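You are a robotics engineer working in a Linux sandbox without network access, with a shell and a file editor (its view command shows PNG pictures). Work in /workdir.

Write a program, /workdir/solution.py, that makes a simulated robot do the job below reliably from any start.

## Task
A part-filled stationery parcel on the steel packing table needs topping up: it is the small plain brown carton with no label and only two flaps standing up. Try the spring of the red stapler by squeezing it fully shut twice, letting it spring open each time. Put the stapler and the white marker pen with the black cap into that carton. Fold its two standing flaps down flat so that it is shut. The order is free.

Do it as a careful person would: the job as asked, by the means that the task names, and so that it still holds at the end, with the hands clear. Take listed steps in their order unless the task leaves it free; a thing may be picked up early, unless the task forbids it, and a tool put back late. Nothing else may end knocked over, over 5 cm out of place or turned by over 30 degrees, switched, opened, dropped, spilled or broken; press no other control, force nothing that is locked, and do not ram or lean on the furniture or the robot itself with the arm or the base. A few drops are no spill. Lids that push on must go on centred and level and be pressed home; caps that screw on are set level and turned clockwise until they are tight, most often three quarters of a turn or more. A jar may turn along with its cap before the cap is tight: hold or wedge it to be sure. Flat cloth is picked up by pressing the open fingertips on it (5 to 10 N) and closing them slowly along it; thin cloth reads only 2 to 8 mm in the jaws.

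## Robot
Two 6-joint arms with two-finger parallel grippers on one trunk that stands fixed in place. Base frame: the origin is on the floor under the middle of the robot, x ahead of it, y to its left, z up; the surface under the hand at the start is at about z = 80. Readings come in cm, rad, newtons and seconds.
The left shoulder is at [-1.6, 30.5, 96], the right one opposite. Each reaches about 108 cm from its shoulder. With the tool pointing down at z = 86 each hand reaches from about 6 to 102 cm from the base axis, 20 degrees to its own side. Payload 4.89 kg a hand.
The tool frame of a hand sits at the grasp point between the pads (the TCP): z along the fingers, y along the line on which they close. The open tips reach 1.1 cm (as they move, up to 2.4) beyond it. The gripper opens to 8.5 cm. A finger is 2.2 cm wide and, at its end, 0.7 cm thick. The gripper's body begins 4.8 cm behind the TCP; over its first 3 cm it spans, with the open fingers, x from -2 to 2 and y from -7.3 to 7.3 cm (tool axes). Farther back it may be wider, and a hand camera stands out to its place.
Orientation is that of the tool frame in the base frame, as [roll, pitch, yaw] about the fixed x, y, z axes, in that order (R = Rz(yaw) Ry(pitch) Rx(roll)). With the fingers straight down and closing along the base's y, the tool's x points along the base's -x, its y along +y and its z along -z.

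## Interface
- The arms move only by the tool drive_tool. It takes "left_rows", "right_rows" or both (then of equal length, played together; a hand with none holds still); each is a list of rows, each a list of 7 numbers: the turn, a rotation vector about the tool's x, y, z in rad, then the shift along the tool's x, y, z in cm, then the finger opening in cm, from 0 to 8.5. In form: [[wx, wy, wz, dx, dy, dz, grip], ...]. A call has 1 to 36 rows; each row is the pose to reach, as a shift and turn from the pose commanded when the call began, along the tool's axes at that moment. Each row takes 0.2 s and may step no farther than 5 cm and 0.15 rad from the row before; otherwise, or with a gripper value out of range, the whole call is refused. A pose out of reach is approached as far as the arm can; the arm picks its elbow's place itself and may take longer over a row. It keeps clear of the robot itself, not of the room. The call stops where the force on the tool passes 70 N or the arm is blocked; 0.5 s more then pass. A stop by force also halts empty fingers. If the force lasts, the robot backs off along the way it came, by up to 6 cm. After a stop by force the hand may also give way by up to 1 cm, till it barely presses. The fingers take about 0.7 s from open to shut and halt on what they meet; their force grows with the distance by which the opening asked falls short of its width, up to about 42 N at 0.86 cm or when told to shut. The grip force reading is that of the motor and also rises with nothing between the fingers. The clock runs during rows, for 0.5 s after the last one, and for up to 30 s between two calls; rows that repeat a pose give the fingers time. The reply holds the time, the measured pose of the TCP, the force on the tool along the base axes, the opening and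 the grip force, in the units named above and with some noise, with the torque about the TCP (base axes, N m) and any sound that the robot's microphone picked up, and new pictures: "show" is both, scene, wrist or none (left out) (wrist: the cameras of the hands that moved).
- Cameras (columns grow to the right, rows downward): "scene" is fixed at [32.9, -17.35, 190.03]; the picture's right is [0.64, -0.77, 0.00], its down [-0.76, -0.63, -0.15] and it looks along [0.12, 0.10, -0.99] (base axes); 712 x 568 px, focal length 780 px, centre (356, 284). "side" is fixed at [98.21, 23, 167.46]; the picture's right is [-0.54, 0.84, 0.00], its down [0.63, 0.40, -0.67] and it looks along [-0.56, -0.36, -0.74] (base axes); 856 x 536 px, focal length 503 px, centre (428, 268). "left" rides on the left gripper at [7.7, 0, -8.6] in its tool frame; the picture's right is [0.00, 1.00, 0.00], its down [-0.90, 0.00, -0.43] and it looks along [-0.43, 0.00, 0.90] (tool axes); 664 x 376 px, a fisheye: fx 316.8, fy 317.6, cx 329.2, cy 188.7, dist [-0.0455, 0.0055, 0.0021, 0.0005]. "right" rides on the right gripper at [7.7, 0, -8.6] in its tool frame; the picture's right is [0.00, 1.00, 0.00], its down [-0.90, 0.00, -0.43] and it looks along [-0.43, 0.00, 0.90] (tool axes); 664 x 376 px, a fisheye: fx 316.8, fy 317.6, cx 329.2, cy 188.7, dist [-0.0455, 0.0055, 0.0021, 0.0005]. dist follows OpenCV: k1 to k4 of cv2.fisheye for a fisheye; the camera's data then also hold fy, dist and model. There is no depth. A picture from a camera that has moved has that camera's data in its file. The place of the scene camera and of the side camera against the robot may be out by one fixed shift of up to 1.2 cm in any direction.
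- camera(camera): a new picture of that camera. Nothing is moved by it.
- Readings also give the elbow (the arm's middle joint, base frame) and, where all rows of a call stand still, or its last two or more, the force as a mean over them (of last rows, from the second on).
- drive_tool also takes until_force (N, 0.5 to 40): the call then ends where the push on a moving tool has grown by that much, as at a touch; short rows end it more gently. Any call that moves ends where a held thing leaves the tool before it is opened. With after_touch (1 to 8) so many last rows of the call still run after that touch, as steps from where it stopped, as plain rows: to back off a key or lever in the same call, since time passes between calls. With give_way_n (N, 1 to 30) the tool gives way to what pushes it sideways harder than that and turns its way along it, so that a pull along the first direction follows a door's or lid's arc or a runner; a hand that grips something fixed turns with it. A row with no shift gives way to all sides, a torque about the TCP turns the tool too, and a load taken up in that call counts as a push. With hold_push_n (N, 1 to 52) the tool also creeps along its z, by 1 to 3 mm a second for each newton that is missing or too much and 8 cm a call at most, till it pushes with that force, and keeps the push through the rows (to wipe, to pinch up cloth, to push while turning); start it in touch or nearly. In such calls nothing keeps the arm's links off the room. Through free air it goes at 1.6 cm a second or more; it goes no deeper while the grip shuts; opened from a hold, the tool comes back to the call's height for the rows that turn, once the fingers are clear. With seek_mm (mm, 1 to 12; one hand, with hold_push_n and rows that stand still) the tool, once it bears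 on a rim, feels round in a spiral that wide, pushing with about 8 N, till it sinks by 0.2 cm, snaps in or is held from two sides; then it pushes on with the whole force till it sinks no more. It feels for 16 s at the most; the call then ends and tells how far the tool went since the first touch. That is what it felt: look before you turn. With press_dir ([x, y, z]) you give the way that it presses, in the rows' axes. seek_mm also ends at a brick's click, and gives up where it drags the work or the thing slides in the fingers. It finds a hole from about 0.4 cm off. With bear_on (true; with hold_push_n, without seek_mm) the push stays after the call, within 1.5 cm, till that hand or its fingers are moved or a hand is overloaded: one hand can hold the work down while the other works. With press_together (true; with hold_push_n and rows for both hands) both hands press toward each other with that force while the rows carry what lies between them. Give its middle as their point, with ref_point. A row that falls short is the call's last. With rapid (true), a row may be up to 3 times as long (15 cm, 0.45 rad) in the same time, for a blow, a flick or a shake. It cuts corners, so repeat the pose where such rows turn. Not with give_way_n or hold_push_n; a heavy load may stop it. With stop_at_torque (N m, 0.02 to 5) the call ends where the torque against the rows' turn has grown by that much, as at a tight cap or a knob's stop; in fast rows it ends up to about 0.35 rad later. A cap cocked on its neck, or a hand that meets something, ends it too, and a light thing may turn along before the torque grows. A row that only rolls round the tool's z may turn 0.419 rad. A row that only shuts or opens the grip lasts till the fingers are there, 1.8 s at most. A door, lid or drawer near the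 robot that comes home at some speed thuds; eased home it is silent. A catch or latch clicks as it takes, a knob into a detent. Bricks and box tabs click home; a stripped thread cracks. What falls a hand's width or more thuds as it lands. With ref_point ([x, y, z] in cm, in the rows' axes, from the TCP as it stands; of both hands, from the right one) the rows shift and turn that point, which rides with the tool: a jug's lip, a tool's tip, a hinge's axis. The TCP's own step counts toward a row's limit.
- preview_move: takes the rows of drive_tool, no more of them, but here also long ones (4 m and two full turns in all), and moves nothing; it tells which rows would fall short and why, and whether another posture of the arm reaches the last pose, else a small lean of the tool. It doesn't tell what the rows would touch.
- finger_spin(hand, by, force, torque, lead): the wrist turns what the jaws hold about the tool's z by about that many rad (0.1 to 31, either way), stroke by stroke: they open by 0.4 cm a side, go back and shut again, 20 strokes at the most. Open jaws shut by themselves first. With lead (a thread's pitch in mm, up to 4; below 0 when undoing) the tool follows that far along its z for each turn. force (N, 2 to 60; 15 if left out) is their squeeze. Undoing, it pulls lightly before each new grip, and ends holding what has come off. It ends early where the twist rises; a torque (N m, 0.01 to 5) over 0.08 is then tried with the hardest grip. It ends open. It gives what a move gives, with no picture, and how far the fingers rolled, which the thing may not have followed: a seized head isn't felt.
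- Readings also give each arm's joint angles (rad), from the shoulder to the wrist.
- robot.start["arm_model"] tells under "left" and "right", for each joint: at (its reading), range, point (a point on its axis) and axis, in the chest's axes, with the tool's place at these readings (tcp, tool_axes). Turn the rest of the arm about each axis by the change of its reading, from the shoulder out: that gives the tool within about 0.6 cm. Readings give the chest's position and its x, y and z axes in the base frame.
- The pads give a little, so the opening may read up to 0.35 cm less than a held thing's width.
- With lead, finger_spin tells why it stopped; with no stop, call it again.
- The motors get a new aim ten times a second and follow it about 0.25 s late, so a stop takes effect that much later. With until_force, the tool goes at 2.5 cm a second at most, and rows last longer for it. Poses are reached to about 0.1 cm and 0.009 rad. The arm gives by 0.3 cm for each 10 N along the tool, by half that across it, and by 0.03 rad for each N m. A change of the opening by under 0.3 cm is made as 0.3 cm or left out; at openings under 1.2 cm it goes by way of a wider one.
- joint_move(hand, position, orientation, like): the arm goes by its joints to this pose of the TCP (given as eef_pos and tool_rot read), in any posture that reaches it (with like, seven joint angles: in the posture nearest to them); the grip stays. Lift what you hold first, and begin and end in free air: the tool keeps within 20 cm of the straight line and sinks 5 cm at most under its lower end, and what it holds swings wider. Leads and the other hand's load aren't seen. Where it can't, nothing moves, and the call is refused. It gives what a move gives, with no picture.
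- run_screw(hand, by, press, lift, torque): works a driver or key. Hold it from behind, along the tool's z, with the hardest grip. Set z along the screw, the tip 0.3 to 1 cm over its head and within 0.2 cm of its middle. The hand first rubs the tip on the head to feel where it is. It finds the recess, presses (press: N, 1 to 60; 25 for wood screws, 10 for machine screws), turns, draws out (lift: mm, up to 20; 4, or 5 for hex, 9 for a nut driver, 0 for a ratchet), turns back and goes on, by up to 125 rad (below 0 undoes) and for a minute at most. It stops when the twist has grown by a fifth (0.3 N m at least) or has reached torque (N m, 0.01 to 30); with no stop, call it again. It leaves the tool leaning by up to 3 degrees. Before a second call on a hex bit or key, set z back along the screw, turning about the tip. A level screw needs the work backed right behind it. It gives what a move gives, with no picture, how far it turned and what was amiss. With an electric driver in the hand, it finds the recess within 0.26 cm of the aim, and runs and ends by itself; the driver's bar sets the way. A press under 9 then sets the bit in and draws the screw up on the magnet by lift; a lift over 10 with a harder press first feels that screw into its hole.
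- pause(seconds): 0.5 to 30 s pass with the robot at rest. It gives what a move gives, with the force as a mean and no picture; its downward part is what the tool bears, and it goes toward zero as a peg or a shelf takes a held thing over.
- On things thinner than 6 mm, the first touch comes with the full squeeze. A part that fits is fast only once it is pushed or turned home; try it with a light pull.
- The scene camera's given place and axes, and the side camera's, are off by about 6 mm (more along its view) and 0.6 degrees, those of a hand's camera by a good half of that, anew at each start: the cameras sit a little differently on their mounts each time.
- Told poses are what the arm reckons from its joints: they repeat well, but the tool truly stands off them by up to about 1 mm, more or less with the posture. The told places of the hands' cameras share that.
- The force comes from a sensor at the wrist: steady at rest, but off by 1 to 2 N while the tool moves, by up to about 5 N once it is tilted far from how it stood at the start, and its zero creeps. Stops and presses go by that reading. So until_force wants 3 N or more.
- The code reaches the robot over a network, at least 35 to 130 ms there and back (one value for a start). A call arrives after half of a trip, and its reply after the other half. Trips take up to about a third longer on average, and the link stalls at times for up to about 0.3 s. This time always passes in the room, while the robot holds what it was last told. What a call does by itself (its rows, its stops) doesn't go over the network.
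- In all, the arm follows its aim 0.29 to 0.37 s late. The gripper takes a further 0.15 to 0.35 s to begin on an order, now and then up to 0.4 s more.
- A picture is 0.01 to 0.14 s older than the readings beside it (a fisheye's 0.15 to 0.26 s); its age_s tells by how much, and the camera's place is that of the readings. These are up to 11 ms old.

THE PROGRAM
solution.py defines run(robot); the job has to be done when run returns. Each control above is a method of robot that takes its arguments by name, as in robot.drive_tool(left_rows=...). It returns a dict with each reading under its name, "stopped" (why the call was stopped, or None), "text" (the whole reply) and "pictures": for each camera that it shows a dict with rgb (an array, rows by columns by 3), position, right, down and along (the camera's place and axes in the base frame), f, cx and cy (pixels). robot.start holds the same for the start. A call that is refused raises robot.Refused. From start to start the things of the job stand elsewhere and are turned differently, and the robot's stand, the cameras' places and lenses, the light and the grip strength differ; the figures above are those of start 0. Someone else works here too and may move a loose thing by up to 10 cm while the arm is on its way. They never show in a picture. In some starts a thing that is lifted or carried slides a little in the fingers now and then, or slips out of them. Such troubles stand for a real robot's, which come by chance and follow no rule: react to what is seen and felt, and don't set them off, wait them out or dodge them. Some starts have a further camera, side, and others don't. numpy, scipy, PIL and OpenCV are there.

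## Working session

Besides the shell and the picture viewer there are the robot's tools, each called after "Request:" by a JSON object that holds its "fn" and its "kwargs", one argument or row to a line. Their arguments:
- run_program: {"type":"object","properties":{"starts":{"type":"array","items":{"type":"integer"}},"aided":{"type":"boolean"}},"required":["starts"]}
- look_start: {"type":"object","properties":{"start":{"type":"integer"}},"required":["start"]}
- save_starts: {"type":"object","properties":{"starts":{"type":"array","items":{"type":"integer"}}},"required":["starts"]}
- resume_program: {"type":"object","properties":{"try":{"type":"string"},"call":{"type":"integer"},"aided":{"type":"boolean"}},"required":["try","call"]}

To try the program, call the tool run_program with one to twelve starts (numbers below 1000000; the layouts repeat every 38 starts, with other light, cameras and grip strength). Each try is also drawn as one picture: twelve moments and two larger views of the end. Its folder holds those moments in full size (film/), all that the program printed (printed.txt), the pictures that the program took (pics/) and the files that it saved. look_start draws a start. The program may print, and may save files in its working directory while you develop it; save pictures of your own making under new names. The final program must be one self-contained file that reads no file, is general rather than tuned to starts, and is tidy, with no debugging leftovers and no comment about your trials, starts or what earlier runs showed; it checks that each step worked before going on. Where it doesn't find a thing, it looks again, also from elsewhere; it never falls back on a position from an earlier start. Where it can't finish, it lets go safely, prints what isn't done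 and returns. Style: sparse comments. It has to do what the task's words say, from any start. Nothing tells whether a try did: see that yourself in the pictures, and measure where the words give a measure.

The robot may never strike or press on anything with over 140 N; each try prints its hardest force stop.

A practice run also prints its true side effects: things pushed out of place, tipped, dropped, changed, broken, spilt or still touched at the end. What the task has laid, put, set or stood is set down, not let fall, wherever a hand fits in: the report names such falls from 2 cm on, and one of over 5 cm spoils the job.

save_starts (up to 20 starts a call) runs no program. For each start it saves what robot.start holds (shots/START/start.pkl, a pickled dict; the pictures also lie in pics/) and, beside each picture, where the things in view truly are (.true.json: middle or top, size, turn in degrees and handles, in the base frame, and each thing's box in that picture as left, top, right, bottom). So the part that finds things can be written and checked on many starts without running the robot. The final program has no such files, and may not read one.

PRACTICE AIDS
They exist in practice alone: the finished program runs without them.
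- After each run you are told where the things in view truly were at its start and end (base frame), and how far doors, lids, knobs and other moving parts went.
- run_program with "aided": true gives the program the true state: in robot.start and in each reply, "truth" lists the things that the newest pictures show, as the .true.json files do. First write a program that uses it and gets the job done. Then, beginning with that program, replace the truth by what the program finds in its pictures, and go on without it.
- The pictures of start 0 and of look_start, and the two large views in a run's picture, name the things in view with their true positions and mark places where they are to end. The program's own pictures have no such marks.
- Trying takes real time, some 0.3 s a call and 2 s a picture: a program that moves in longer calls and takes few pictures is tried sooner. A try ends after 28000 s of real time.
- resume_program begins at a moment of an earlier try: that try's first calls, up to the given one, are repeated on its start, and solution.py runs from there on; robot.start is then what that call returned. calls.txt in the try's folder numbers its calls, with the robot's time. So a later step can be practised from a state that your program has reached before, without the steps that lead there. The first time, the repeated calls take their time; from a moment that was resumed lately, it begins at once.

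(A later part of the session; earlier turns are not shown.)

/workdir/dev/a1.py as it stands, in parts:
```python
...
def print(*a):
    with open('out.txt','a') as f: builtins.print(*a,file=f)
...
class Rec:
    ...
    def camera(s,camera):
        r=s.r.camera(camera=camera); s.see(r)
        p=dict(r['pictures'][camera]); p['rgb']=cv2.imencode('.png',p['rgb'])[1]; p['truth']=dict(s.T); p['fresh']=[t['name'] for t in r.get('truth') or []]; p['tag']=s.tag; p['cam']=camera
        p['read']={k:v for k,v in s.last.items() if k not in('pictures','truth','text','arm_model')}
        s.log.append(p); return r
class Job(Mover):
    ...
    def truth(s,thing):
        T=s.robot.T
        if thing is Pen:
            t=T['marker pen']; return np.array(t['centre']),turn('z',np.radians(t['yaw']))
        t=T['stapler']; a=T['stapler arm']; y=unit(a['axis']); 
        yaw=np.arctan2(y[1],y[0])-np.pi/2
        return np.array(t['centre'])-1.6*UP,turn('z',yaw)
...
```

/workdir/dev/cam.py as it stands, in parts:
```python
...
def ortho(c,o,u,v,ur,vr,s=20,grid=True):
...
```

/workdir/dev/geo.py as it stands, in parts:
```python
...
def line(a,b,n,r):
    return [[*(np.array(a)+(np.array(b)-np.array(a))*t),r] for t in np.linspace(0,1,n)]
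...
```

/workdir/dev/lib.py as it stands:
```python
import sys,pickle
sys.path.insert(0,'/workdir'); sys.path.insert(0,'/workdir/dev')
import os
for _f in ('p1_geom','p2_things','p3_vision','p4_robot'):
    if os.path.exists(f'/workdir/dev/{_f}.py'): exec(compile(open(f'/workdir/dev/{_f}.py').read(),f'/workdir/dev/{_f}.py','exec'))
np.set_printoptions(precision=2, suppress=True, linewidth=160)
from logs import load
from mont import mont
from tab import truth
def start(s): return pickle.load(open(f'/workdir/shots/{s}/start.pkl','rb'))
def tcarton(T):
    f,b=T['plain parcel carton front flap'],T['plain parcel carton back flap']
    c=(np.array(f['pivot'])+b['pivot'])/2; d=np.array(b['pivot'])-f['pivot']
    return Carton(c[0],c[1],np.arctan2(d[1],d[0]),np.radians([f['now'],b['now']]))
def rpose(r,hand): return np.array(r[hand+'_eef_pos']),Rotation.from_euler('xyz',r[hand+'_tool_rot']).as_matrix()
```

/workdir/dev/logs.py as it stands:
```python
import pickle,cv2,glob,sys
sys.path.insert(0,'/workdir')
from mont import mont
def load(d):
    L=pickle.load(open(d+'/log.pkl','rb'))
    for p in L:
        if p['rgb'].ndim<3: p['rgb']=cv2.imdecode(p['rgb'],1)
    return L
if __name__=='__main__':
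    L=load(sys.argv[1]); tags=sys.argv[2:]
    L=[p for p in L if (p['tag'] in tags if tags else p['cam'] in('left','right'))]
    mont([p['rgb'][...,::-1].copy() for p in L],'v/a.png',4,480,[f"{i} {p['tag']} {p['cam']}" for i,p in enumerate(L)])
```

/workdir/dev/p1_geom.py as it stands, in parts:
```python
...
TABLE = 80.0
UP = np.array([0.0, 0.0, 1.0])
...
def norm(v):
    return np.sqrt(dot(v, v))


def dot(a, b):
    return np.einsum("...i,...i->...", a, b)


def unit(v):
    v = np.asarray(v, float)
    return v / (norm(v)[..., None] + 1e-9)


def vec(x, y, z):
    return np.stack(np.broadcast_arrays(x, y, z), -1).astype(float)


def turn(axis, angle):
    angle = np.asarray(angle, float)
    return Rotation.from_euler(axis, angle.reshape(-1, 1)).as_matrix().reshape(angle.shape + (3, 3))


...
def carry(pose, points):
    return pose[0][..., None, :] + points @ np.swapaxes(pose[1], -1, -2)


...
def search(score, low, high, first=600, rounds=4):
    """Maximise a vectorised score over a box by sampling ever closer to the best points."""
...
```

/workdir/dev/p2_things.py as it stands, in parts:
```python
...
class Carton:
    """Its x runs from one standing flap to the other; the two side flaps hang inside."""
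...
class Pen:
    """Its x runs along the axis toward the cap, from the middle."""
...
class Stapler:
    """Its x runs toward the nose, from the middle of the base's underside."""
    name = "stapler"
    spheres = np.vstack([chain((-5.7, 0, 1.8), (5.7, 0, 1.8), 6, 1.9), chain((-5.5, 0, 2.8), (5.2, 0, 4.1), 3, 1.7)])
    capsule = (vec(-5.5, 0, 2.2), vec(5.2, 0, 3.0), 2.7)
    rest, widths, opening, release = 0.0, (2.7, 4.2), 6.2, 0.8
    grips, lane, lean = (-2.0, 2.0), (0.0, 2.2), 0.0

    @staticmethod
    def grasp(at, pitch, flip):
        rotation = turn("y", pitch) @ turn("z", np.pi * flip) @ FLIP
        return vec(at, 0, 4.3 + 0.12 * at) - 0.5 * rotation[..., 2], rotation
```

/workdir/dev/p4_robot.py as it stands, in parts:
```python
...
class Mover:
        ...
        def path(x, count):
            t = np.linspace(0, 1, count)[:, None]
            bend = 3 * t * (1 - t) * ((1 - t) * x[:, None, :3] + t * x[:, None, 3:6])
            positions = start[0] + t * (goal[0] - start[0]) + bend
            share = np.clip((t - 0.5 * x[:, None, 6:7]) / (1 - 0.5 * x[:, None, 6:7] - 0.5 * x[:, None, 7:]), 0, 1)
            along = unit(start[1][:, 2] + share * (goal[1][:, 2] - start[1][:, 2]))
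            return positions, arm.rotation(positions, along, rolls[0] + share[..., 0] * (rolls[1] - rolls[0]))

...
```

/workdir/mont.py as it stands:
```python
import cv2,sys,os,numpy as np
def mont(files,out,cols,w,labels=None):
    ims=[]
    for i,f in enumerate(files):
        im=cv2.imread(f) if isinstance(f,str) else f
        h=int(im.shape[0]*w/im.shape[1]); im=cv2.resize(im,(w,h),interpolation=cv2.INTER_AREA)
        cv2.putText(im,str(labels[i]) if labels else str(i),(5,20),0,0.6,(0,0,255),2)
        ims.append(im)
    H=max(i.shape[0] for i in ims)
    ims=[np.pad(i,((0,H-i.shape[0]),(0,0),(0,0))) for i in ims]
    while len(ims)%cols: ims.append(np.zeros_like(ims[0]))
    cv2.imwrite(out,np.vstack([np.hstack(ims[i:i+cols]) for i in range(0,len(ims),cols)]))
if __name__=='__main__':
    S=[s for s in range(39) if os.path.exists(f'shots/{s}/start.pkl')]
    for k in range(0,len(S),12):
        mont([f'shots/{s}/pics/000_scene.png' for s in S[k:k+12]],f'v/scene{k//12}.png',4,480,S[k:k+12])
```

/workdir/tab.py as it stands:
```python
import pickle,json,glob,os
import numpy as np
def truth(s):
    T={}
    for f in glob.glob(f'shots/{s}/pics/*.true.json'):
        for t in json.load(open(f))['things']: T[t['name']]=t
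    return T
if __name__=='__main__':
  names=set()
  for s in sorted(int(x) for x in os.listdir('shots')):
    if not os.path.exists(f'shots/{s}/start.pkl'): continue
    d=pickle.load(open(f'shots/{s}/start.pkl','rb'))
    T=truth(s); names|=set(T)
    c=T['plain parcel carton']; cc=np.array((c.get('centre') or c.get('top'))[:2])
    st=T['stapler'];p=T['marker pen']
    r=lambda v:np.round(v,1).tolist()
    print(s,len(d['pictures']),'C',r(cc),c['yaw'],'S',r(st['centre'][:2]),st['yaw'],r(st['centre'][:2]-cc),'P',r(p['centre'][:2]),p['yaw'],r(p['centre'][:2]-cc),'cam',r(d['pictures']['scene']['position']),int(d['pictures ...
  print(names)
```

```bash
cd /workdir && cut -c1-150 runs/003_start0/printed.txt | grep -v "^left_\|^right_\|^chest\|^t:" | head -50
```

```text
dict_keys(['stopped', 'text', 'taken', 'truth', 'pictures'])
  go left stopped: stopped in row 12 (left hand): the force on the tool changed by as much as was asked; the commanded pose now lies on the row's line
left joints allow a turn about the tool's z of: [4.712, -1.396]
stopped in row 12 (left hand): the force on the tool changed by as much as was asked; the commanded pose now lies on the row's line, as far along as t
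0 [48.39 -0.62 87.95] [-0.5 -1.6  2.2] [0.06, 0.01, 0.0] 2.2 None chest axes: [[1.0, 0.0, 0.0001], [0.0, 1.0, 0.0], [-0.0001, 0.0, 1.0]]
1 [48.36 -0.64 87.74] [-0.7 -1.4  3. ] [0.01, -0.03, 0.0] 3.5 None chest axes: [[1.0, 0.0, 0.0001], [0.0, 1.0, 0.0], [-0.0001, 0.0, 1.0]]
2 [48.34 -0.67 87.57] [-0.9 -1.9  3.7] [0.04, -0.03, 0.0] 4.6 None chest axes: [[1.0, 0.0, 0.0001], [0.0, 1.0, 0.0], [-0.0001, 0.0, 1.0]]
3 [48.4  -0.67 87.33] [-1.6 -2.1  5.1] [0.01, -0.02, 0.01] 6.2 None chest axes: [[1.0, 0.0, 0.0001], [0.0, 1.0, 0.0001], [-0.0001, -0.0001, 1.0]]
4 [48.38 -0.69 87.15] [-0.8 -3.8  5.2] [0.08, 0.03, 0.01] 7.3 None chest axes: [[1.0, 0.0, 0.0001], [0.0, 1.0, 0.0001], [-0.0001, -0.0001, 1.0]]
5 [48.36 -0.69 86.93] [-1.3 -3.8  5.4] [0.04, 0.07, 0.01] 8.8 None heard: thud
6 [48.36 -0.68 86.88] [-2.2 -3.2  9.8] [0.07, 0.07, 0.02] 9.0 None chest axes: [[1.0, 0.0, 0.0002], [0.0, 1.0, 0.0001], [-0.0002, -0.0001, 1.0]]
7 [48.38 -0.67 86.85] [-1.3 -0.7 15. ] [0.19, 0.05, 0.02] 9.0 None chest axes: [[1.0, 0.0, 0.0003], [0.0, 1.0, 0.0], [-0.0003, 0.0, 1.0]]
8 [48.39 -0.67 86.84] [-2.4  0.  20.1] [0.24, 0.03, 0.04] 9.0 None chest axes: [[1.0, 0.0, 0.0004], [0.0, 1.0, 0.0], [-0.0004, 0.0, 1.0]]
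9 [48.4  -0.68 86.83] [-3.5  0.6 26.7] [0.37, 0.05, 0.06] 9.0 None chest axes: [[1.0, 0.0, 0.0005], [0.0, 1.0, 0.0], [-0.0005, 0.0, 1.0]]
10 [48.41 -0.69 86.82] [-4.6  1.2 31.2] [0.4, 0.02, 0.08] 9.0 None chest axes: [[1.0, 0.0, 0.0006], [0.0, 1.0, 0.0], [-0.0006, 0.0, 1.0]]
11 [48.43 -0.7  86.81] [-6.   1.9 37.6] [0.52, 0.04, 0.09] 9.0 None chest axes: [[1.0, 0.0, 0.0008], [0.0, 1.0, -0.0001], [-0.0008, 0.0001, 1.0]]
12 [48.43 -0.74 86.83] [-6.8  2.5 42.7] [0.56, 0.03, 0.11] 9.0 None chest axes: [[1.0, 0.0, 0.0009], [0.0, 1.0, -0.0001], [-0.0009, 0.0001, 1.0]]
13 [48.44 -0.74 86.82] [-6.7  1.3 48.7] [0.59, -0.03, 0.12] 9.0 None chest axes: [[1.0, 0.0, 0.001], [0.0, 1.0, 0.0], [-0.001, 0.0, 1.0]]
  go left stopped: None err 2.12 [48.43 -0.37 92.89]
{'name': 'stapler arm', 'centre': [50.4, 3.1, 84.1], 'handles': [[48.5, -0.6, 85.6]], 'moves': 'turns', 'axis': [0.89, -0.45, 0.0], 'pivot': [53.0, 8.
[ 46.1 -20.2  99.9] [-0.08  1.    0.  ] [ 1.    0.08 -0.  ]
30 held 29.7 [-0.6 -0.1 -0.4]
60 held 59.6 [-0.2  0.2 -0.3] free 59.6 59.6 {'name': 'plain parcel carton', 'centre': [55.7, -19.5, 90.1], 'size': [19.4, 19.6, 20.2], 'yaw': -86.0, 
90 held 89.3 [-0.6 -0.4 -0.2] free 89.3 89.3 {'name': 'plain parcel carton', 'centre': [55.7, -19.5, 90.1], 'size': [19.4, 19.6, 20.2], 'yaw': -86.0, 
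  go right stopped: None err 0.78 [ 53.95 -19.53 102.05]
  go right stopped: None err 0.70 [ 54.02 -19.51 101.97]
  go right stopped: None err 1.87 [ 54.19 -19.6  110.14]
100 held 92.9 [-15.9  -1.1  43. ] free 92.8 92.8 {'name': 'plain parcel carton', 'centre': [56.0, -19.5, 90.1], 'size': [19.4, 19.6, 20.2], 'yaw': -86
  go right stopped: None err 0.52 [ 53.82 -19.57 102.06]
  go right stopped: None err 1.64 [ 53.86 -19.57 101.99]
  go right stopped: stopped in row 3 (right hand): the force on the tool passed its limit at 80 N (the readings are from after the stop); the commande
  go right stopped: None err 1.90 [ 54.03 -19.57 101.98]
  go right stopped: None err 2.12 [ 53.8  -19.58 109.89]
110 held 93.0 [ 1.2 -2.4 45.4] free 92.8 92.8 {'name': 'plain parcel carton', 'centre': [56.0, -19.4, 90.1], 'size': [19.4, 19.6, 20.2], 'yaw': -86.0,
  go right stopped: None err 0.53 [ 53.78 -19.54 102.06]
  go right stopped: None err 1.63 [ 53.84 -19.54 101.98]
  go right stopped: stopped in row 3 (right hand): the force on the tool passed its limit at 87 N (the readings are from after the stop); the commande
  go right stopped: None err 3.04 [ 53.93 -19.56 101.95]
  go right stopped: stopped in row 2 (right hand): the force on the tool passed its limit at 105 N (the readings are from after the stop); the command
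120 held 93.3 [ 8.3  1.5 50.6] free 92.8 92.8 {'name': 'plain parcel carton', 'centre': [56.1, -19.4, 90.1], 'size': [19.4, 19.6, 20.2], 'yaw': -86.0,
  go right stopped: None err 0.55 [ 53.72 -19.59 102.07]
  go right stopped: None err 1.64 [ 53.79 -19.56 101.99]
  go right stopped: stopped in row 3 (right hand): the force on the tool passed its limit at 79 N (the readings are from after the stop); the commande
  go right stopped: stopped in row 6 (right hand): the force on the tool passed its limit at 83 N (the readings are from after the stop); the commande
  go right stopped: stopped in row 6 (right hand): the force on the tool passed its limit at 79 N (the readings are from after the stop); the commande
  go right stopped: stopped in row 4 (right hand): the force on the tool passed its limit at 87 N (the readings are from after the stop); the commande
130 held 92.8 [-2.8  1.1  5.4] free 92.6 92.6 {'name': 'plain parcel carton', 'centre': [56.0, -19.5, 90.1], 'size': [19.4, 19.6, 20.2], 'yaw': -86.0,
```

```bash
cd /workdir && python3 - <<'E'
import sys; sys.path.insert(0,'dev')
from lib import *
from cam import ortho
ims=[]
for s in (1,11,30,37):
    p=[q for q in load(f'runs/006_start{s}') if q['tag']=='near'][0]; t=p['truth']['marker pen']; y=np.radians(t['yaw']); X=vec(np.cos(y),np.sin(y),0)
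    o=np.array(t['centre']); d=p['position']-o; print(d@X,d[2])
    ims.append(ortho(p,o+0.5*UP,X,np.cross(UP,X),(-8,8),(-2,2),50))
cv2.imwrite('v/a.png',np.vstack(ims))
E
```

```text
6.936473171109983 14.959999999999994
-6.253693225545222 16.879999999999995
7.423149408539476 14.86
-6.0301402471464405 15.47999999999999
```

View /workdir/v/a.png

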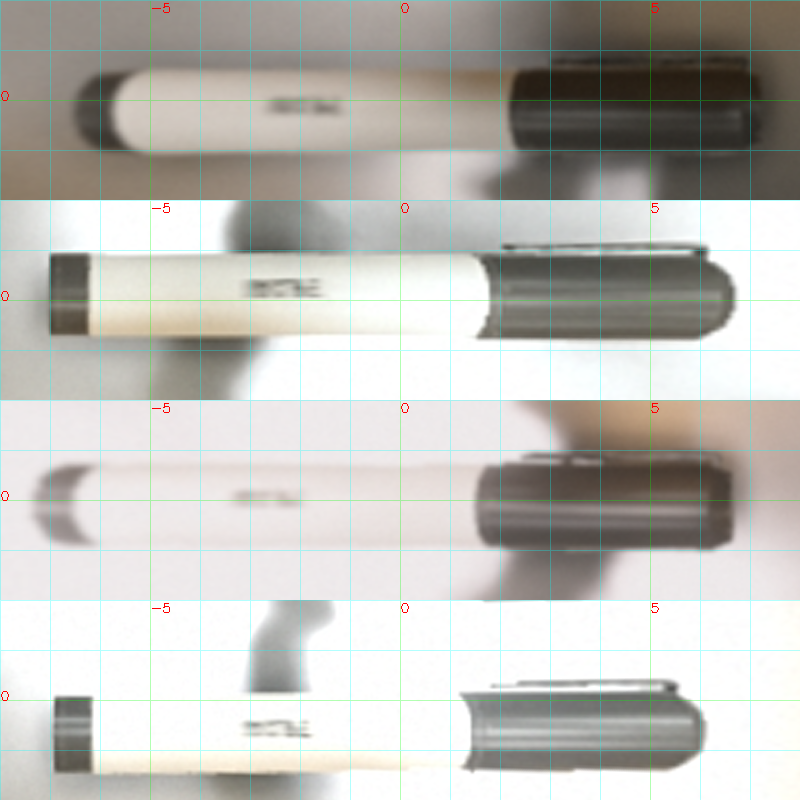

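```bash
cd /workdir && cat > dev/p3_vision.py <<'E'

# ---------------------------------------------------------------- seeing

class View:
    """A picture with its camera. Colours are kept as logarithms, so that contrasts do not depend on the light."""

    def __init__(self, picture):
        self.position = np.array(picture["position"], float)
        self.axes = np.array([picture[key] for key in ("right", "down", "along")], float)
        self.focal = np.array([picture["f"], picture.get("fy", picture["f"])])
        self.centre = np.array([picture["cx"], picture["cy"]])
        self.fisheye = picture.get("dist")
        red, green, blue = np.log(cv2.GaussianBlur(picture["rgb"].astype(np.float32), (0, 0), 0.8) + 12).transpose(2, 0, 1)
        self.light, self.red = (red + green + blue) / 3, red + blue - 2 * green
        self.brown = red - blue - np.percentile(red - blue, 15)
        self.size = np.array(self.light.shape[::-1])

    def project(self, points):
        local = (points - self.position) @ self.axes.T
        flat, depth = local[..., :2], local[..., 2]
        if self.fisheye is None:
            return self.centre + self.focal * flat / np.maximum(depth, 0.1)[..., None]
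        radius = norm(flat) + 1e-9
        angle = np.arctan2(radius, depth)
        bent = angle * np.polyval([*self.fisheye[::-1], 1], np.minimum(angle, 1.5) ** 2)
        return self.centre + self.focal * flat * (np.where(angle < 1.02, bent, 9) / radius)[..., None]

    def rays(self, pixels):
        flat = (pixels - self.centre) / self.focal
        if self.fisheye is not None:
            angles = np.linspace(0, 1.5, 100)
            angle = np.interp(norm(flat), angles * np.polyval([*self.fisheye[::-1], 1], angles ** 2), angles)
            flat = unit(flat) * np.tan(angle)[..., None]
        return unit(vec(flat[..., 0], flat[..., 1], 1) @ self.axes)

    def look(self, image, points):
        return sample(image, self.project(points))


def sample(image, pixels):
    """The image's values at these pixels; NaN outside it."""
    flat = pixels.reshape(-1, 2).astype(np.float32)
    grid = np.resize(flat, (len(flat) // 1000 + 1, 1000, 2))
    values = cv2.remap(image, grid, None, cv2.INTER_LINEAR, borderValue=float("nan"))
    return values.ravel()[:len(flat)].reshape(pixels.shape[:-1])


def squash(contrast, half):
    return np.nan_to_num(contrast / (np.abs(contrast) + half))


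def lying(x, height):
    """Level poses from rows of (x, y, yaw)."""
    return vec(x[..., 0], x[..., 1], height), turn("z", x[..., 2])


def peaks(candidates, values, apart, count):
    """The best candidates that lie apart from each other."""
    found = []
    while len(found) < count and len(values):
        found.append(candidates[values.argmax()])
        far = norm(candidates[:, :2] - found[-1][:2]) > apart
        candidates, values = candidates[far], values[far]
    return found


def work_area(step):
    return np.mgrid[20:95:step, -75:80:step].reshape(2, -1).T


def with_yaws(places, yaws):
    return np.column_stack([np.repeat(places, len(yaws), 0), np.tile(yaws, len(places))])


def in_parts(score, x):
    return np.concatenate([score(x[i:i + 3000]) for i in range(0, len(x), 3000)] or [[]])


def carton_edges(flaps, body, count):
    """Points along the edges of the rim and of the standing flaps, and with body along those below."""
    half, edges = Carton.HALF, []
    zero = np.zeros(len(flaps))
    for sign, angle in zip((-1, 1), flaps.T):
        tip, height = sign * (half - Carton.FLAP * np.sin(angle)), Carton.HINGE + Carton.FLAP * np.cos(angle)
        edges.append((vec(tip, -half, height), vec(tip, half, height)))
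        edges.append((vec(zero - half, sign * half, Carton.RIM), vec(zero + half, sign * half, Carton.RIM)))
        for side in (-half, half):
            edges.append((vec(zero + sign * half, side, Carton.HINGE), vec(tip, side, height)))
            if body:
                edges.append((vec(zero + sign * half, side, 0), vec(zero + sign * half, side, Carton.RIM)))
        if body:
            edges.append((vec(zero - half, sign * half, 0), vec(zero + half, sign * half, 0)))
            edges.append((vec(zero + sign * half, -half, 0), vec(zero + sign * half, half, 0)))
    start, end = np.transpose(edges, (1, 2, 0, 3))[..., None, :]
    return start + (end - start) * ((np.arange(count) + 0.5) / count)[:, None]


def outline_score(view, x, images, reach, body, count):
    """Length in cm of the carton's outline that shows, for rows of (x, y, yaw, flap, flap, lift)."""
    pose = lying(x, TABLE + x[:, 5])
    edges = carton_edges(x[:, 3:5], body, count)
    pixels = view.project(carry(pose, edges.reshape(len(x), -1, 3))).reshape(edges.shape[:-1] + (2,))
    tangent = np.gradient(pixels, axis=2)
    normal = unit(tangent[..., ::-1] * [1, -1])
    middle = pose[0] + Carton.RIM * UP
    normal *= reach * np.sign(dot(normal, pixels - view.project(middle)[:, None, None]))[..., None]
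    (brown, brown_out), (light, light_out) = [(sample(i, pixels - normal), sample(i, pixels + normal)) for i in images]
    value = squash(np.maximum(brown - brown_out, 0), 0.25) - np.nan_to_num(np.clip(1.2 - 5 * brown, 0, 1))
    if not body:
        value += 0.4 * squash(np.abs(light - light_out), 0.15)
    weight = np.minimum(norm(tangent) * norm(middle - view.position)[:, None, None] / view.focal[0], 25 / count)
    return (value * weight).sum((1, 2))


def blurred(view, reach):
    return [cv2.GaussianBlur(image, (0, 0), reach / 2) for image in (view.brown, view.light)]


def spot_cartons(view):
    """Places (x, y, yaw) where the outline of a carton of this size with two flaps up may show, with their scores."""
    reach = 1.6 * view.focal[0] / (view.position[2] - TABLE - 15)
    images, fine = blurred(view, reach), blurred(view, reach / 3)
    places = work_area(2.0)
    places = places[view.look(images[0], vec(*places.T, TABLE + Carton.RIM)) > 0.25]
    rows = with_yaws(places, np.arange(-np.pi / 2, np.pi / 2, 0.16))
    values = in_parts(lambda x: outline_score(view, np.pad(x, ((0, 0), (0, 3))), images, reach, True, 3), rows)
    found = []
    for row in peaks(rows, values, 12, 4):
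        span = np.array([2.5, 2.5, 0.15, 0.1, 0.1, 1.5])
        middle = np.r_[row, 0.05, 0.05, 0]
        x, value = search(lambda x: outline_score(view, x, fine, reach / 3, True, 6), middle - span, middle + span, 300, 3)
        found.append((x[:3], value))
    return found


def fit_carton(view, guess, span, flaps=(-0.25, 0.5)):
    """Rows of (x, y, yaw, flap, flap, lift) from a hand's view of the top, and the length of outline that shows."""
    low = np.r_[guess - [span, span, 0.06 * span], flaps[0], flaps[0], -0.9]
    high = np.r_[guess + [span, span, 0.06 * span], flaps[1], flaps[1], 0.9]
    for reach, first in ((10, 2000), (3, 400)):
        images = blurred(view, reach)
        x, value = search(lambda x: outline_score(view, x, images, reach, False, 9), low, high, first, 5)
        near = np.array([0.8, 0.8, 0.06, 0.12, 0.12, 0.9])
        low, high = np.maximum(x - near, low), np.minimum(x + near, high)
    return x, value


def fit_roll(view, guess, lift):
    """The middle of the tape roll's pale ring, and how clearly it shows."""
    around = turn("z", np.linspace(0, 2 * np.pi, 24, endpoint=False))[..., 0]
    radii = np.array([Carton.ROLL_INNER - 0.4, Carton.ROLL_INNER + 0.4, Carton.ROLL_OUTER - 0.4, Carton.ROLL_OUTER + 0.4])
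    image = cv2.GaussianBlur(view.light, (0, 0), 2)

    def score(x):
        centres = vec(x[:, 0], x[:, 1], TABLE + Carton.ROLL_TOP + lift)
        light = view.look(image, centres[:, None] + radii[:, None, None, None] * around)
        return squash(light[[1, 2]] - light[[0, 3]], 0.15).mean((0, 2))

    return search(score, guess - 4.5, guess + 4.5)


def pen_score(view, pose, reach):
    """How well a dark cap, a white barrel and a dark plug show at these poses; at most 1."""
    axis = pose[1][..., 0]
    side = unit(np.cross(view.position - pose[0], axis))
    frame = pose[0], np.stack([axis, side, np.cross(axis, side)], -1)
    inner, outer = 0.85 - reach, 1.05 + reach

    def look(points, image=view.light):
        return view.look(image, carry(frame, np.array(points)))

    def step(bright, dark):
        return squash(look(bright) - look(dark), 0.3).mean(-1)

    cap, barrel = (2.7, 4.2, 5.7), [(s, t, 0.7) for s, t in ((-4.8, 0), (-3.7, 0.3), (-0.8, -0.3), (0.5, 0))]
    signs = np.array([
        step([(1.7 - reach, t, 0.7) for t in (-0.4, 0.4)], [(1.7 + reach, t, 0.7) for t in (-0.4, 0.4)]),
        step([(-5.95 + reach, t, 0.7) for t in (-0.3, 0.3)], [(-6.35, t, 0.7) for t in (-0.3, 0.3)]),
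        step([(-7.1 - reach, 0, 0.2), (-6.35, outer, 0.2), (-6.35, -outer, 0.2)], [(-6.35, t, 0.6) for t in (0, inner, -inner)]),
        step([(7.0 + reach, 0, 0.2)], [(6.65 - reach, 0, 0.5)]),
        *[step([(s, k * outer, 0) for s in cap], [(s, k * inner, 0.3) for s in cap]) for k in (-1, 1)],
        squash(look(barrel).min(-1) - look([(s, 0.4, 0.7) for s in cap]).mean(-1), 0.3)])
    flaws = np.clip(look(barrel + [(4.2, 0, 0.8)], view.brown).mean(-1) - 0.3, 0, 1) + 0.2 * look(barrel).std(-1)
    return 0.75 * signs.mean(0) + 0.25 * np.sort(signs, 0)[:2].mean(0) - np.nan_to_num(flaws)


def spot_pens(view, height=TABLE + Pen.rest, places=None):
    """Places (x, y, yaw) where the marker may lie, with their scores."""
    caps = work_area(0.5) if places is None else places
    around = 2 * turn("z", np.arange(8) * np.pi / 4)[..., 0]
    centres = vec(*caps.T, height)
    darker = view.look(view.light, centres[:, None] + around) - view.look(view.light, centres)[:, None]
    rows = with_yaws(caps[(darker > 0.15).sum(1) >= 4], np.arange(-np.pi, np.pi, 0.075))
    rows[:, :2] -= 4.2 * turn("z", rows[:, 2])[:, :2, 0]
    span = np.array([0.8, 0.8, 0.1])
    return [search(lambda x: pen_score(view, lying(x, height), 0.4), row - span, row + span, 200, 3)
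            for row in peaks(rows, in_parts(lambda x: pen_score(view, lying(x, height), 0.7), rows), 5, 3)]


class Patch:
    """A red patch of a picture, by how far its outline reaches in each direction as seen from the camera."""

    def __init__(self, view, contour):
        rays = view.rays(contour)
        self.eye, self.middle = view.position, unit(rays.min(0) + rays.max(0))
        first = unit(np.cross(self.middle, view.axes[0]))
        ways = turn("z", np.linspace(0, 2 * np.pi, 32, endpoint=False))[:, :2, 0] @ [first, np.cross(self.middle, first)]
        reach = rays @ ways.T / (rays @ self.middle)[:, None]
        outermost = contour[reach.argmax(0)]
        whole = ((outermost > 1) & (outermost < view.size - 2)).all(1)
        self.ways, self.reach, self.whole = ways, reach.max(0) + 0.5 / view.focal[0], whole

    def score(self, pose):
        """How well the stapler's cover at these poses fills the outline; at most 1."""
        points = carry(pose, Stapler.cover) - self.eye
        depth = np.maximum(points @ self.middle, 1)
        distance = depth.mean(-1, keepdims=True)
        error = ((points @ self.ways.T / depth[..., None]).max(-2) - self.reach) * distance / (0.22 + distance / 400)
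        error = np.where(self.whole, error, np.minimum(error, 0))
        return (1 / (1 + error ** 2) - 0.02 * np.clip(-error, 0, 20)).mean(-1)

    def place(self, height):
        return (self.eye + self.middle * (height - self.eye[2]) / min(self.middle[2], -0.05))[:2]


def red_patches(view):
    mask = cv2.morphologyEx((view.red > 0.22).astype(np.uint8), cv2.MORPH_OPEN, np.ones((3, 3)))
    contours = cv2.findContours(mask, cv2.RETR_EXTERNAL, cv2.CHAIN_APPROX_NONE)[0]
    return [Patch(view, c[:, 0].astype(float)) for c in sorted(contours, key=cv2.contourArea)[-8:] if cv2.contourArea(c) > 150]


def spot_staplers(view, height=TABLE):
    """Places (x, y, yaw) where the stapler may stand, with their scores."""
    found = []
    for patch in red_patches(view):
        middle = patch.place(height + 4.3)
        found.append(search(lambda x: patch.score(lying(x, height)), [*middle - 2.5, -np.pi], [*middle + 2.5, np.pi], 1000, 6))
    return found
E
python3 - <<'E'
import re
s=open('/workdir/dev/p2_things.py').read()
s=s.replace('''    capsule = (vec(-5.5, 0, 2.2), vec(5.2, 0, 3.0), 2.7)
''','''    capsule = (vec(-5.5, 0, 2.2), vec(5.2, 0, 3.0), 2.7)
    cover = np.array([(x, side * y, z) for side in (-1, 1) for x, y, z in (
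        (-7.2, .85, 3.1), (-6.95, 1.3, 3.8), (-6.65, 1.65, 3.0), (-5.85, 1.7, 4.0), (-2, 1.1, 4.95), (0, 1.5, 2.9),
        (.15, 1.8, 5.1), (2.5, 1.0, 5.65), (5, 1.2, 3.7), (6.1, 1.55, 5.3), (5.85, .9, 5.9), (6.5, 1.2, 4.35), (6.85, .75, 5.35))])
''')
open('/workdir/dev/p2_things.py','w').write(s)
E
cat >> dev/lib.py <<'E'
def tstapler(T):
    t=T['stapler']; a=T['stapler arm']; y=unit(a['axis']); return np.r_[t['centre'][:2],np.arctan2(y[1],y[0])-np.pi/2]
def tpen(T):
    t=T['marker pen']; return np.r_[t['centre'][:2],np.radians(t['yaw'])]
def tc(T):
    c=tcarton(T); return np.r_[c.pose[0][:2],c.yaw]
def wrap(a,p=2*np.pi): return (a+p/2)%p-p/2
RUNS=[f'runs/006_start{s}' for s in (1,4,7,11,13,16,19,23,26,30,36,37)]+['runs/005_start0']
STARTS=[i for i in range(39) if i!=6]
E
cat > dev/v3.py <<'E'
import sys,time; sys.path.insert(0,'/workdir/dev')
from lib import *
cam=sys.argv[1]
for s in STARTS:
    st=start(s); T=truth(s); v=View(st['pictures'][cam]); o=f'{s:2d} '
    for f,t,per in((spot_cartons,tc(T),np.pi),(spot_pens,tpen(T),2*np.pi),(spot_staplers,tstapler(T),np.pi)):
        t0=time.time(); F=f(v); dt=time.time()-t0
        good=[(val,x) for x,val in F if norm(x[:2]-t[:2])<4 and abs(wrap(x[2]-t[2],per))<0.3]; bad=[val for x,val in F if norm(x[:2]-t[:2])>=4 or abs(wrap(x[2]-t[2],per))>=0.3]
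        o+=('%6.2f e%.1f %3.0f'%(good[0][0],norm(good[0][1][:2]-t[:2]),np.degrees(wrap(good[0][1][2]-t[2],per))) if good else '     -         ')+' x%5.2f %.0fs |'%(max(bad,default=0),dt)
    print(o)
E
python3 dev/v3.py scene
```

```text
 0  70.12 e1.1   1 x50.91 0s |  0.68 e1.0  -1 x 0.59 1s |  0.96 e1.1   1 x 0.00 0s |
 1  69.26 e2.7   2 x-4.92 0s |  0.73 e2.1  -1 x 0.55 1s |  0.96 e2.0  -0 x 0.00 0s |
 2  63.48 e0.6  -0 x33.69 0s |  0.70 e0.4   1 x 0.54 1s |  0.91 e0.4   0 x 0.00 0s |
 3  61.35 e1.5   1 x-22.19 0s |  0.71 e1.5  -2 x 0.55 1s |  0.95 e1.2   1 x 0.00 0s |
 4  56.25 e1.1   1 x-3.90 0s |  0.75 e1.5   1 x 0.58 1s |  0.97 e1.3   0 x 0.00 0s |
 5  77.89 e1.2  -1 x23.55 0s |  0.65 e1.3  -2 x 0.52 1s |  0.88 e1.3  -0 x 0.00 0s |
 7  64.88 e1.1   1 x48.01 0s |  0.68 e0.7   2 x 0.62 1s |  0.93 e0.9  -4 x 0.45 0s |
 8  44.16 e0.8   1 x49.84 0s |  0.69 e0.8   0 x 0.57 1s |  0.93 e0.7  -2 x 0.92 0s |
 9  68.14 e0.8  -1 x22.18 0s |  0.72 e0.6  -2 x 0.66 1s |  0.96 e0.8  -0 x 0.37 0s |
10  63.91 e0.5  -0 x29.77 0s |  0.70 e0.4   0 x 0.55 1s |  0.91 e0.6   6 x 0.00 0s |
11  54.68 e0.4   1 x51.27 0s |  0.69 e0.8   0 x 0.51 1s |  0.89 e0.9  -0 x 0.74 0s |
12  70.43 e1.0   0 x28.20 0s |  0.66 e0.8  -1 x 0.58 1s |  0.93 e0.5  -7 x 0.00 0s |
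13  80.49 e2.1   1 x34.09 0s |  0.69 e2.5  -2 x 0.57 1s |  0.95 e2.5   1 x 0.48 0s |
14  61.09 e2.3   1 x47.93 0s |  0.74 e1.4   1 x 0.50 1s |  0.94 e2.0   1 x 0.00 0s |
15  58.86 e2.7   0 x14.44 0s |  0.73 e1.7  -1 x 0.41 1s |  0.91 e1.8  -1 x 0.00 0s |
16  17.58 e1.7   0 x35.63 0s |  0.69 e1.9  -3 x 0.58 1s |  0.96 e1.8   1 x 0.00 0s |
17  49.56 e1.3  -2 x50.18 0s |  0.66 e1.4  -2 x 0.45 1s |  0.85 e1.2   0 x 0.00 0s |
18  64.78 e1.1   1 x42.03 0s |  0.76 e1.0   0 x 0.60 1s |  0.93 e0.9   0 x 0.00 0s |
19  64.25 e1.6   0 x20.35 0s |  0.61 e1.3  10 x 0.54 1s |  0.91 e1.8   0 x 0.00 0s |
20  68.89 e2.3   4 x33.20 0s |  0.72 e2.6   1 x 0.57 1s |  0.96 e2.6   0 x 0.00 0s |
21  59.06 e2.0  -2 x38.77 0s |  0.69 e2.0   1 x 0.57 1s |  0.95 e2.0  -3 x 0.00 0s |
22  71.17 e0.9   0 x-12.47 0s |  0.74 e0.8   1 x 0.51 1s |  0.94 e0.7   1 x 0.00 0s |
23  67.94 e2.0  -0 x33.41 0s |  0.68 e2.3  -3 x 0.52 1s |  0.94 e2.1  -0 x 0.00 0s |
24  62.24 e0.2   1 x-8.53 0s |  0.74 e0.1   1 x 0.50 1s |  0.93 e0.5   4 x 0.00 0s |
25  59.32 e0.7  -1 x 2.57 0s |  0.70 e0.3  -0 x 0.59 1s |  0.87 e0.4   0 x 0.00 0s |
26  43.17 e1.5  -1 x26.43 0s |  0.66 e1.1  -0 x 0.57 1s |  0.91 e1.2   0 x 0.00 0s |
27  62.43 e1.1   1 x33.07 0s |     -          x 0.61 1s |  0.93 e1.1   4 x 0.00 0s |
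28  67.05 e0.4  -1 x47.63 0s |  0.59 e0.6   1 x 0.58 2s |  0.86 e0.4   1 x 0.00 0s |
29  62.31 e0.5  -3 x-7.39 0s |  0.71 e0.7   1 x 0.51 1s |  0.95 e0.6   0 x 0.00 0s |
30  55.10 e0.9   0 x43.07 0s |  0.71 e1.3   0 x 0.50 2s |  0.92 e1.2   0 x 0.44 0s |
31      -          x52.36 0s |  0.64 e1.4   1 x 0.57 2s |  0.93 e1.5  -7 x 0.00 0s |
32  65.53 e0.7   0 x29.43 0s |  0.70 e1.0  -0 x 0.49 1s |  0.94 e1.1  -1 x 0.00 0s |
33  83.97 e0.7  -1 x67.64 0s |  0.75 e0.8   2 x 0.49 1s |  0.90 e1.1  -3 x 0.00 0s |
34  60.11 e1.6  -0 x28.27 0s |  0.65 e2.0   0 x 0.54 1s |  0.94 e1.5   6 x 0.00 0s |
35  61.17 e1.1   2 x40.92 0s |  0.71 e1.7   0 x 0.60 1s |  0.95 e1.7   0 x 0.62 0s |
36  65.07 e1.9   0 x52.77 0s |  0.70 e1.1   2 x 0.61 1s |  0.85 e0.9   1 x 0.00 0s |
37  67.02 e0.7   0 x45.32 0s |  0.73 e0.3   0 x 0.54 1s |  0.88 e0.7   2 x 0.00 0s |
38  71.44 e1.4  -1 x57.24 0s |  0.69 e1.3  -2 x 0.50 1s |  0.93 e1.0   0 x 0.00 0s |
```

```bash
cd /workdir && cat > dev/draw.py <<'E'
from lib import *
def pt(v,p): 
    q=v.project(np.asarray(p,float)); return tuple(np.clip(q,-9999,9999).astype(int).tolist())
def dcarton(im,v,x,val,body=True,col=(0,255,0)):
    x=np.r_[x,np.zeros(6-len(x))]
    P=carry(lying(x,TABLE+x[5]),carton_edges(x[None,3:5],body,12).reshape(-1,3))
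    for p in P: cv2.circle(im,pt(v,p),1,col,-1)
    cv2.putText(im,'%.0f'%val,pt(v,vec(x[0],x[1],100)),0,0.8,(255,0,0),2)
def dline(im,v,x,val,h,col):
    a,b=carry(lying(x,h),np.array([[-6.75,0,0],[6.75,0,0]])); cv2.line(im,pt(v,a),pt(v,b),col,1); cv2.circle(im,pt(v,b),4,col,1); cv2.putText(im,'%.2f'%val,pt(v,b),0,0.6,col,2)
E
cat > dev/v4.py <<'E'
import sys,time; sys.path.insert(0,'/workdir/dev')
from draw import *
ims=[];S=[int(a) for a in sys.argv[2:]]
for s in S:
    p=start(s)['pictures'][sys.argv[1]]; v=View(p); im=p['rgb'][...,::-1].copy()
    for x,val in spot_cartons(v):
        if val>10: dcarton(im,v,x,val)
    for x,val in spot_pens(v): dline(im,v,x,val,80.9,(0,0,255))
    for x,val in spot_staplers(v): dline(im,v,x,val,84.5,(255,0,255))
    ims.append(im)
mont(ims,'v/a.png',3,640,[str(s) for s in S])
E
python3 dev/v4.py scene 8 16 27 31 33 9
```

```text
(no output)
```

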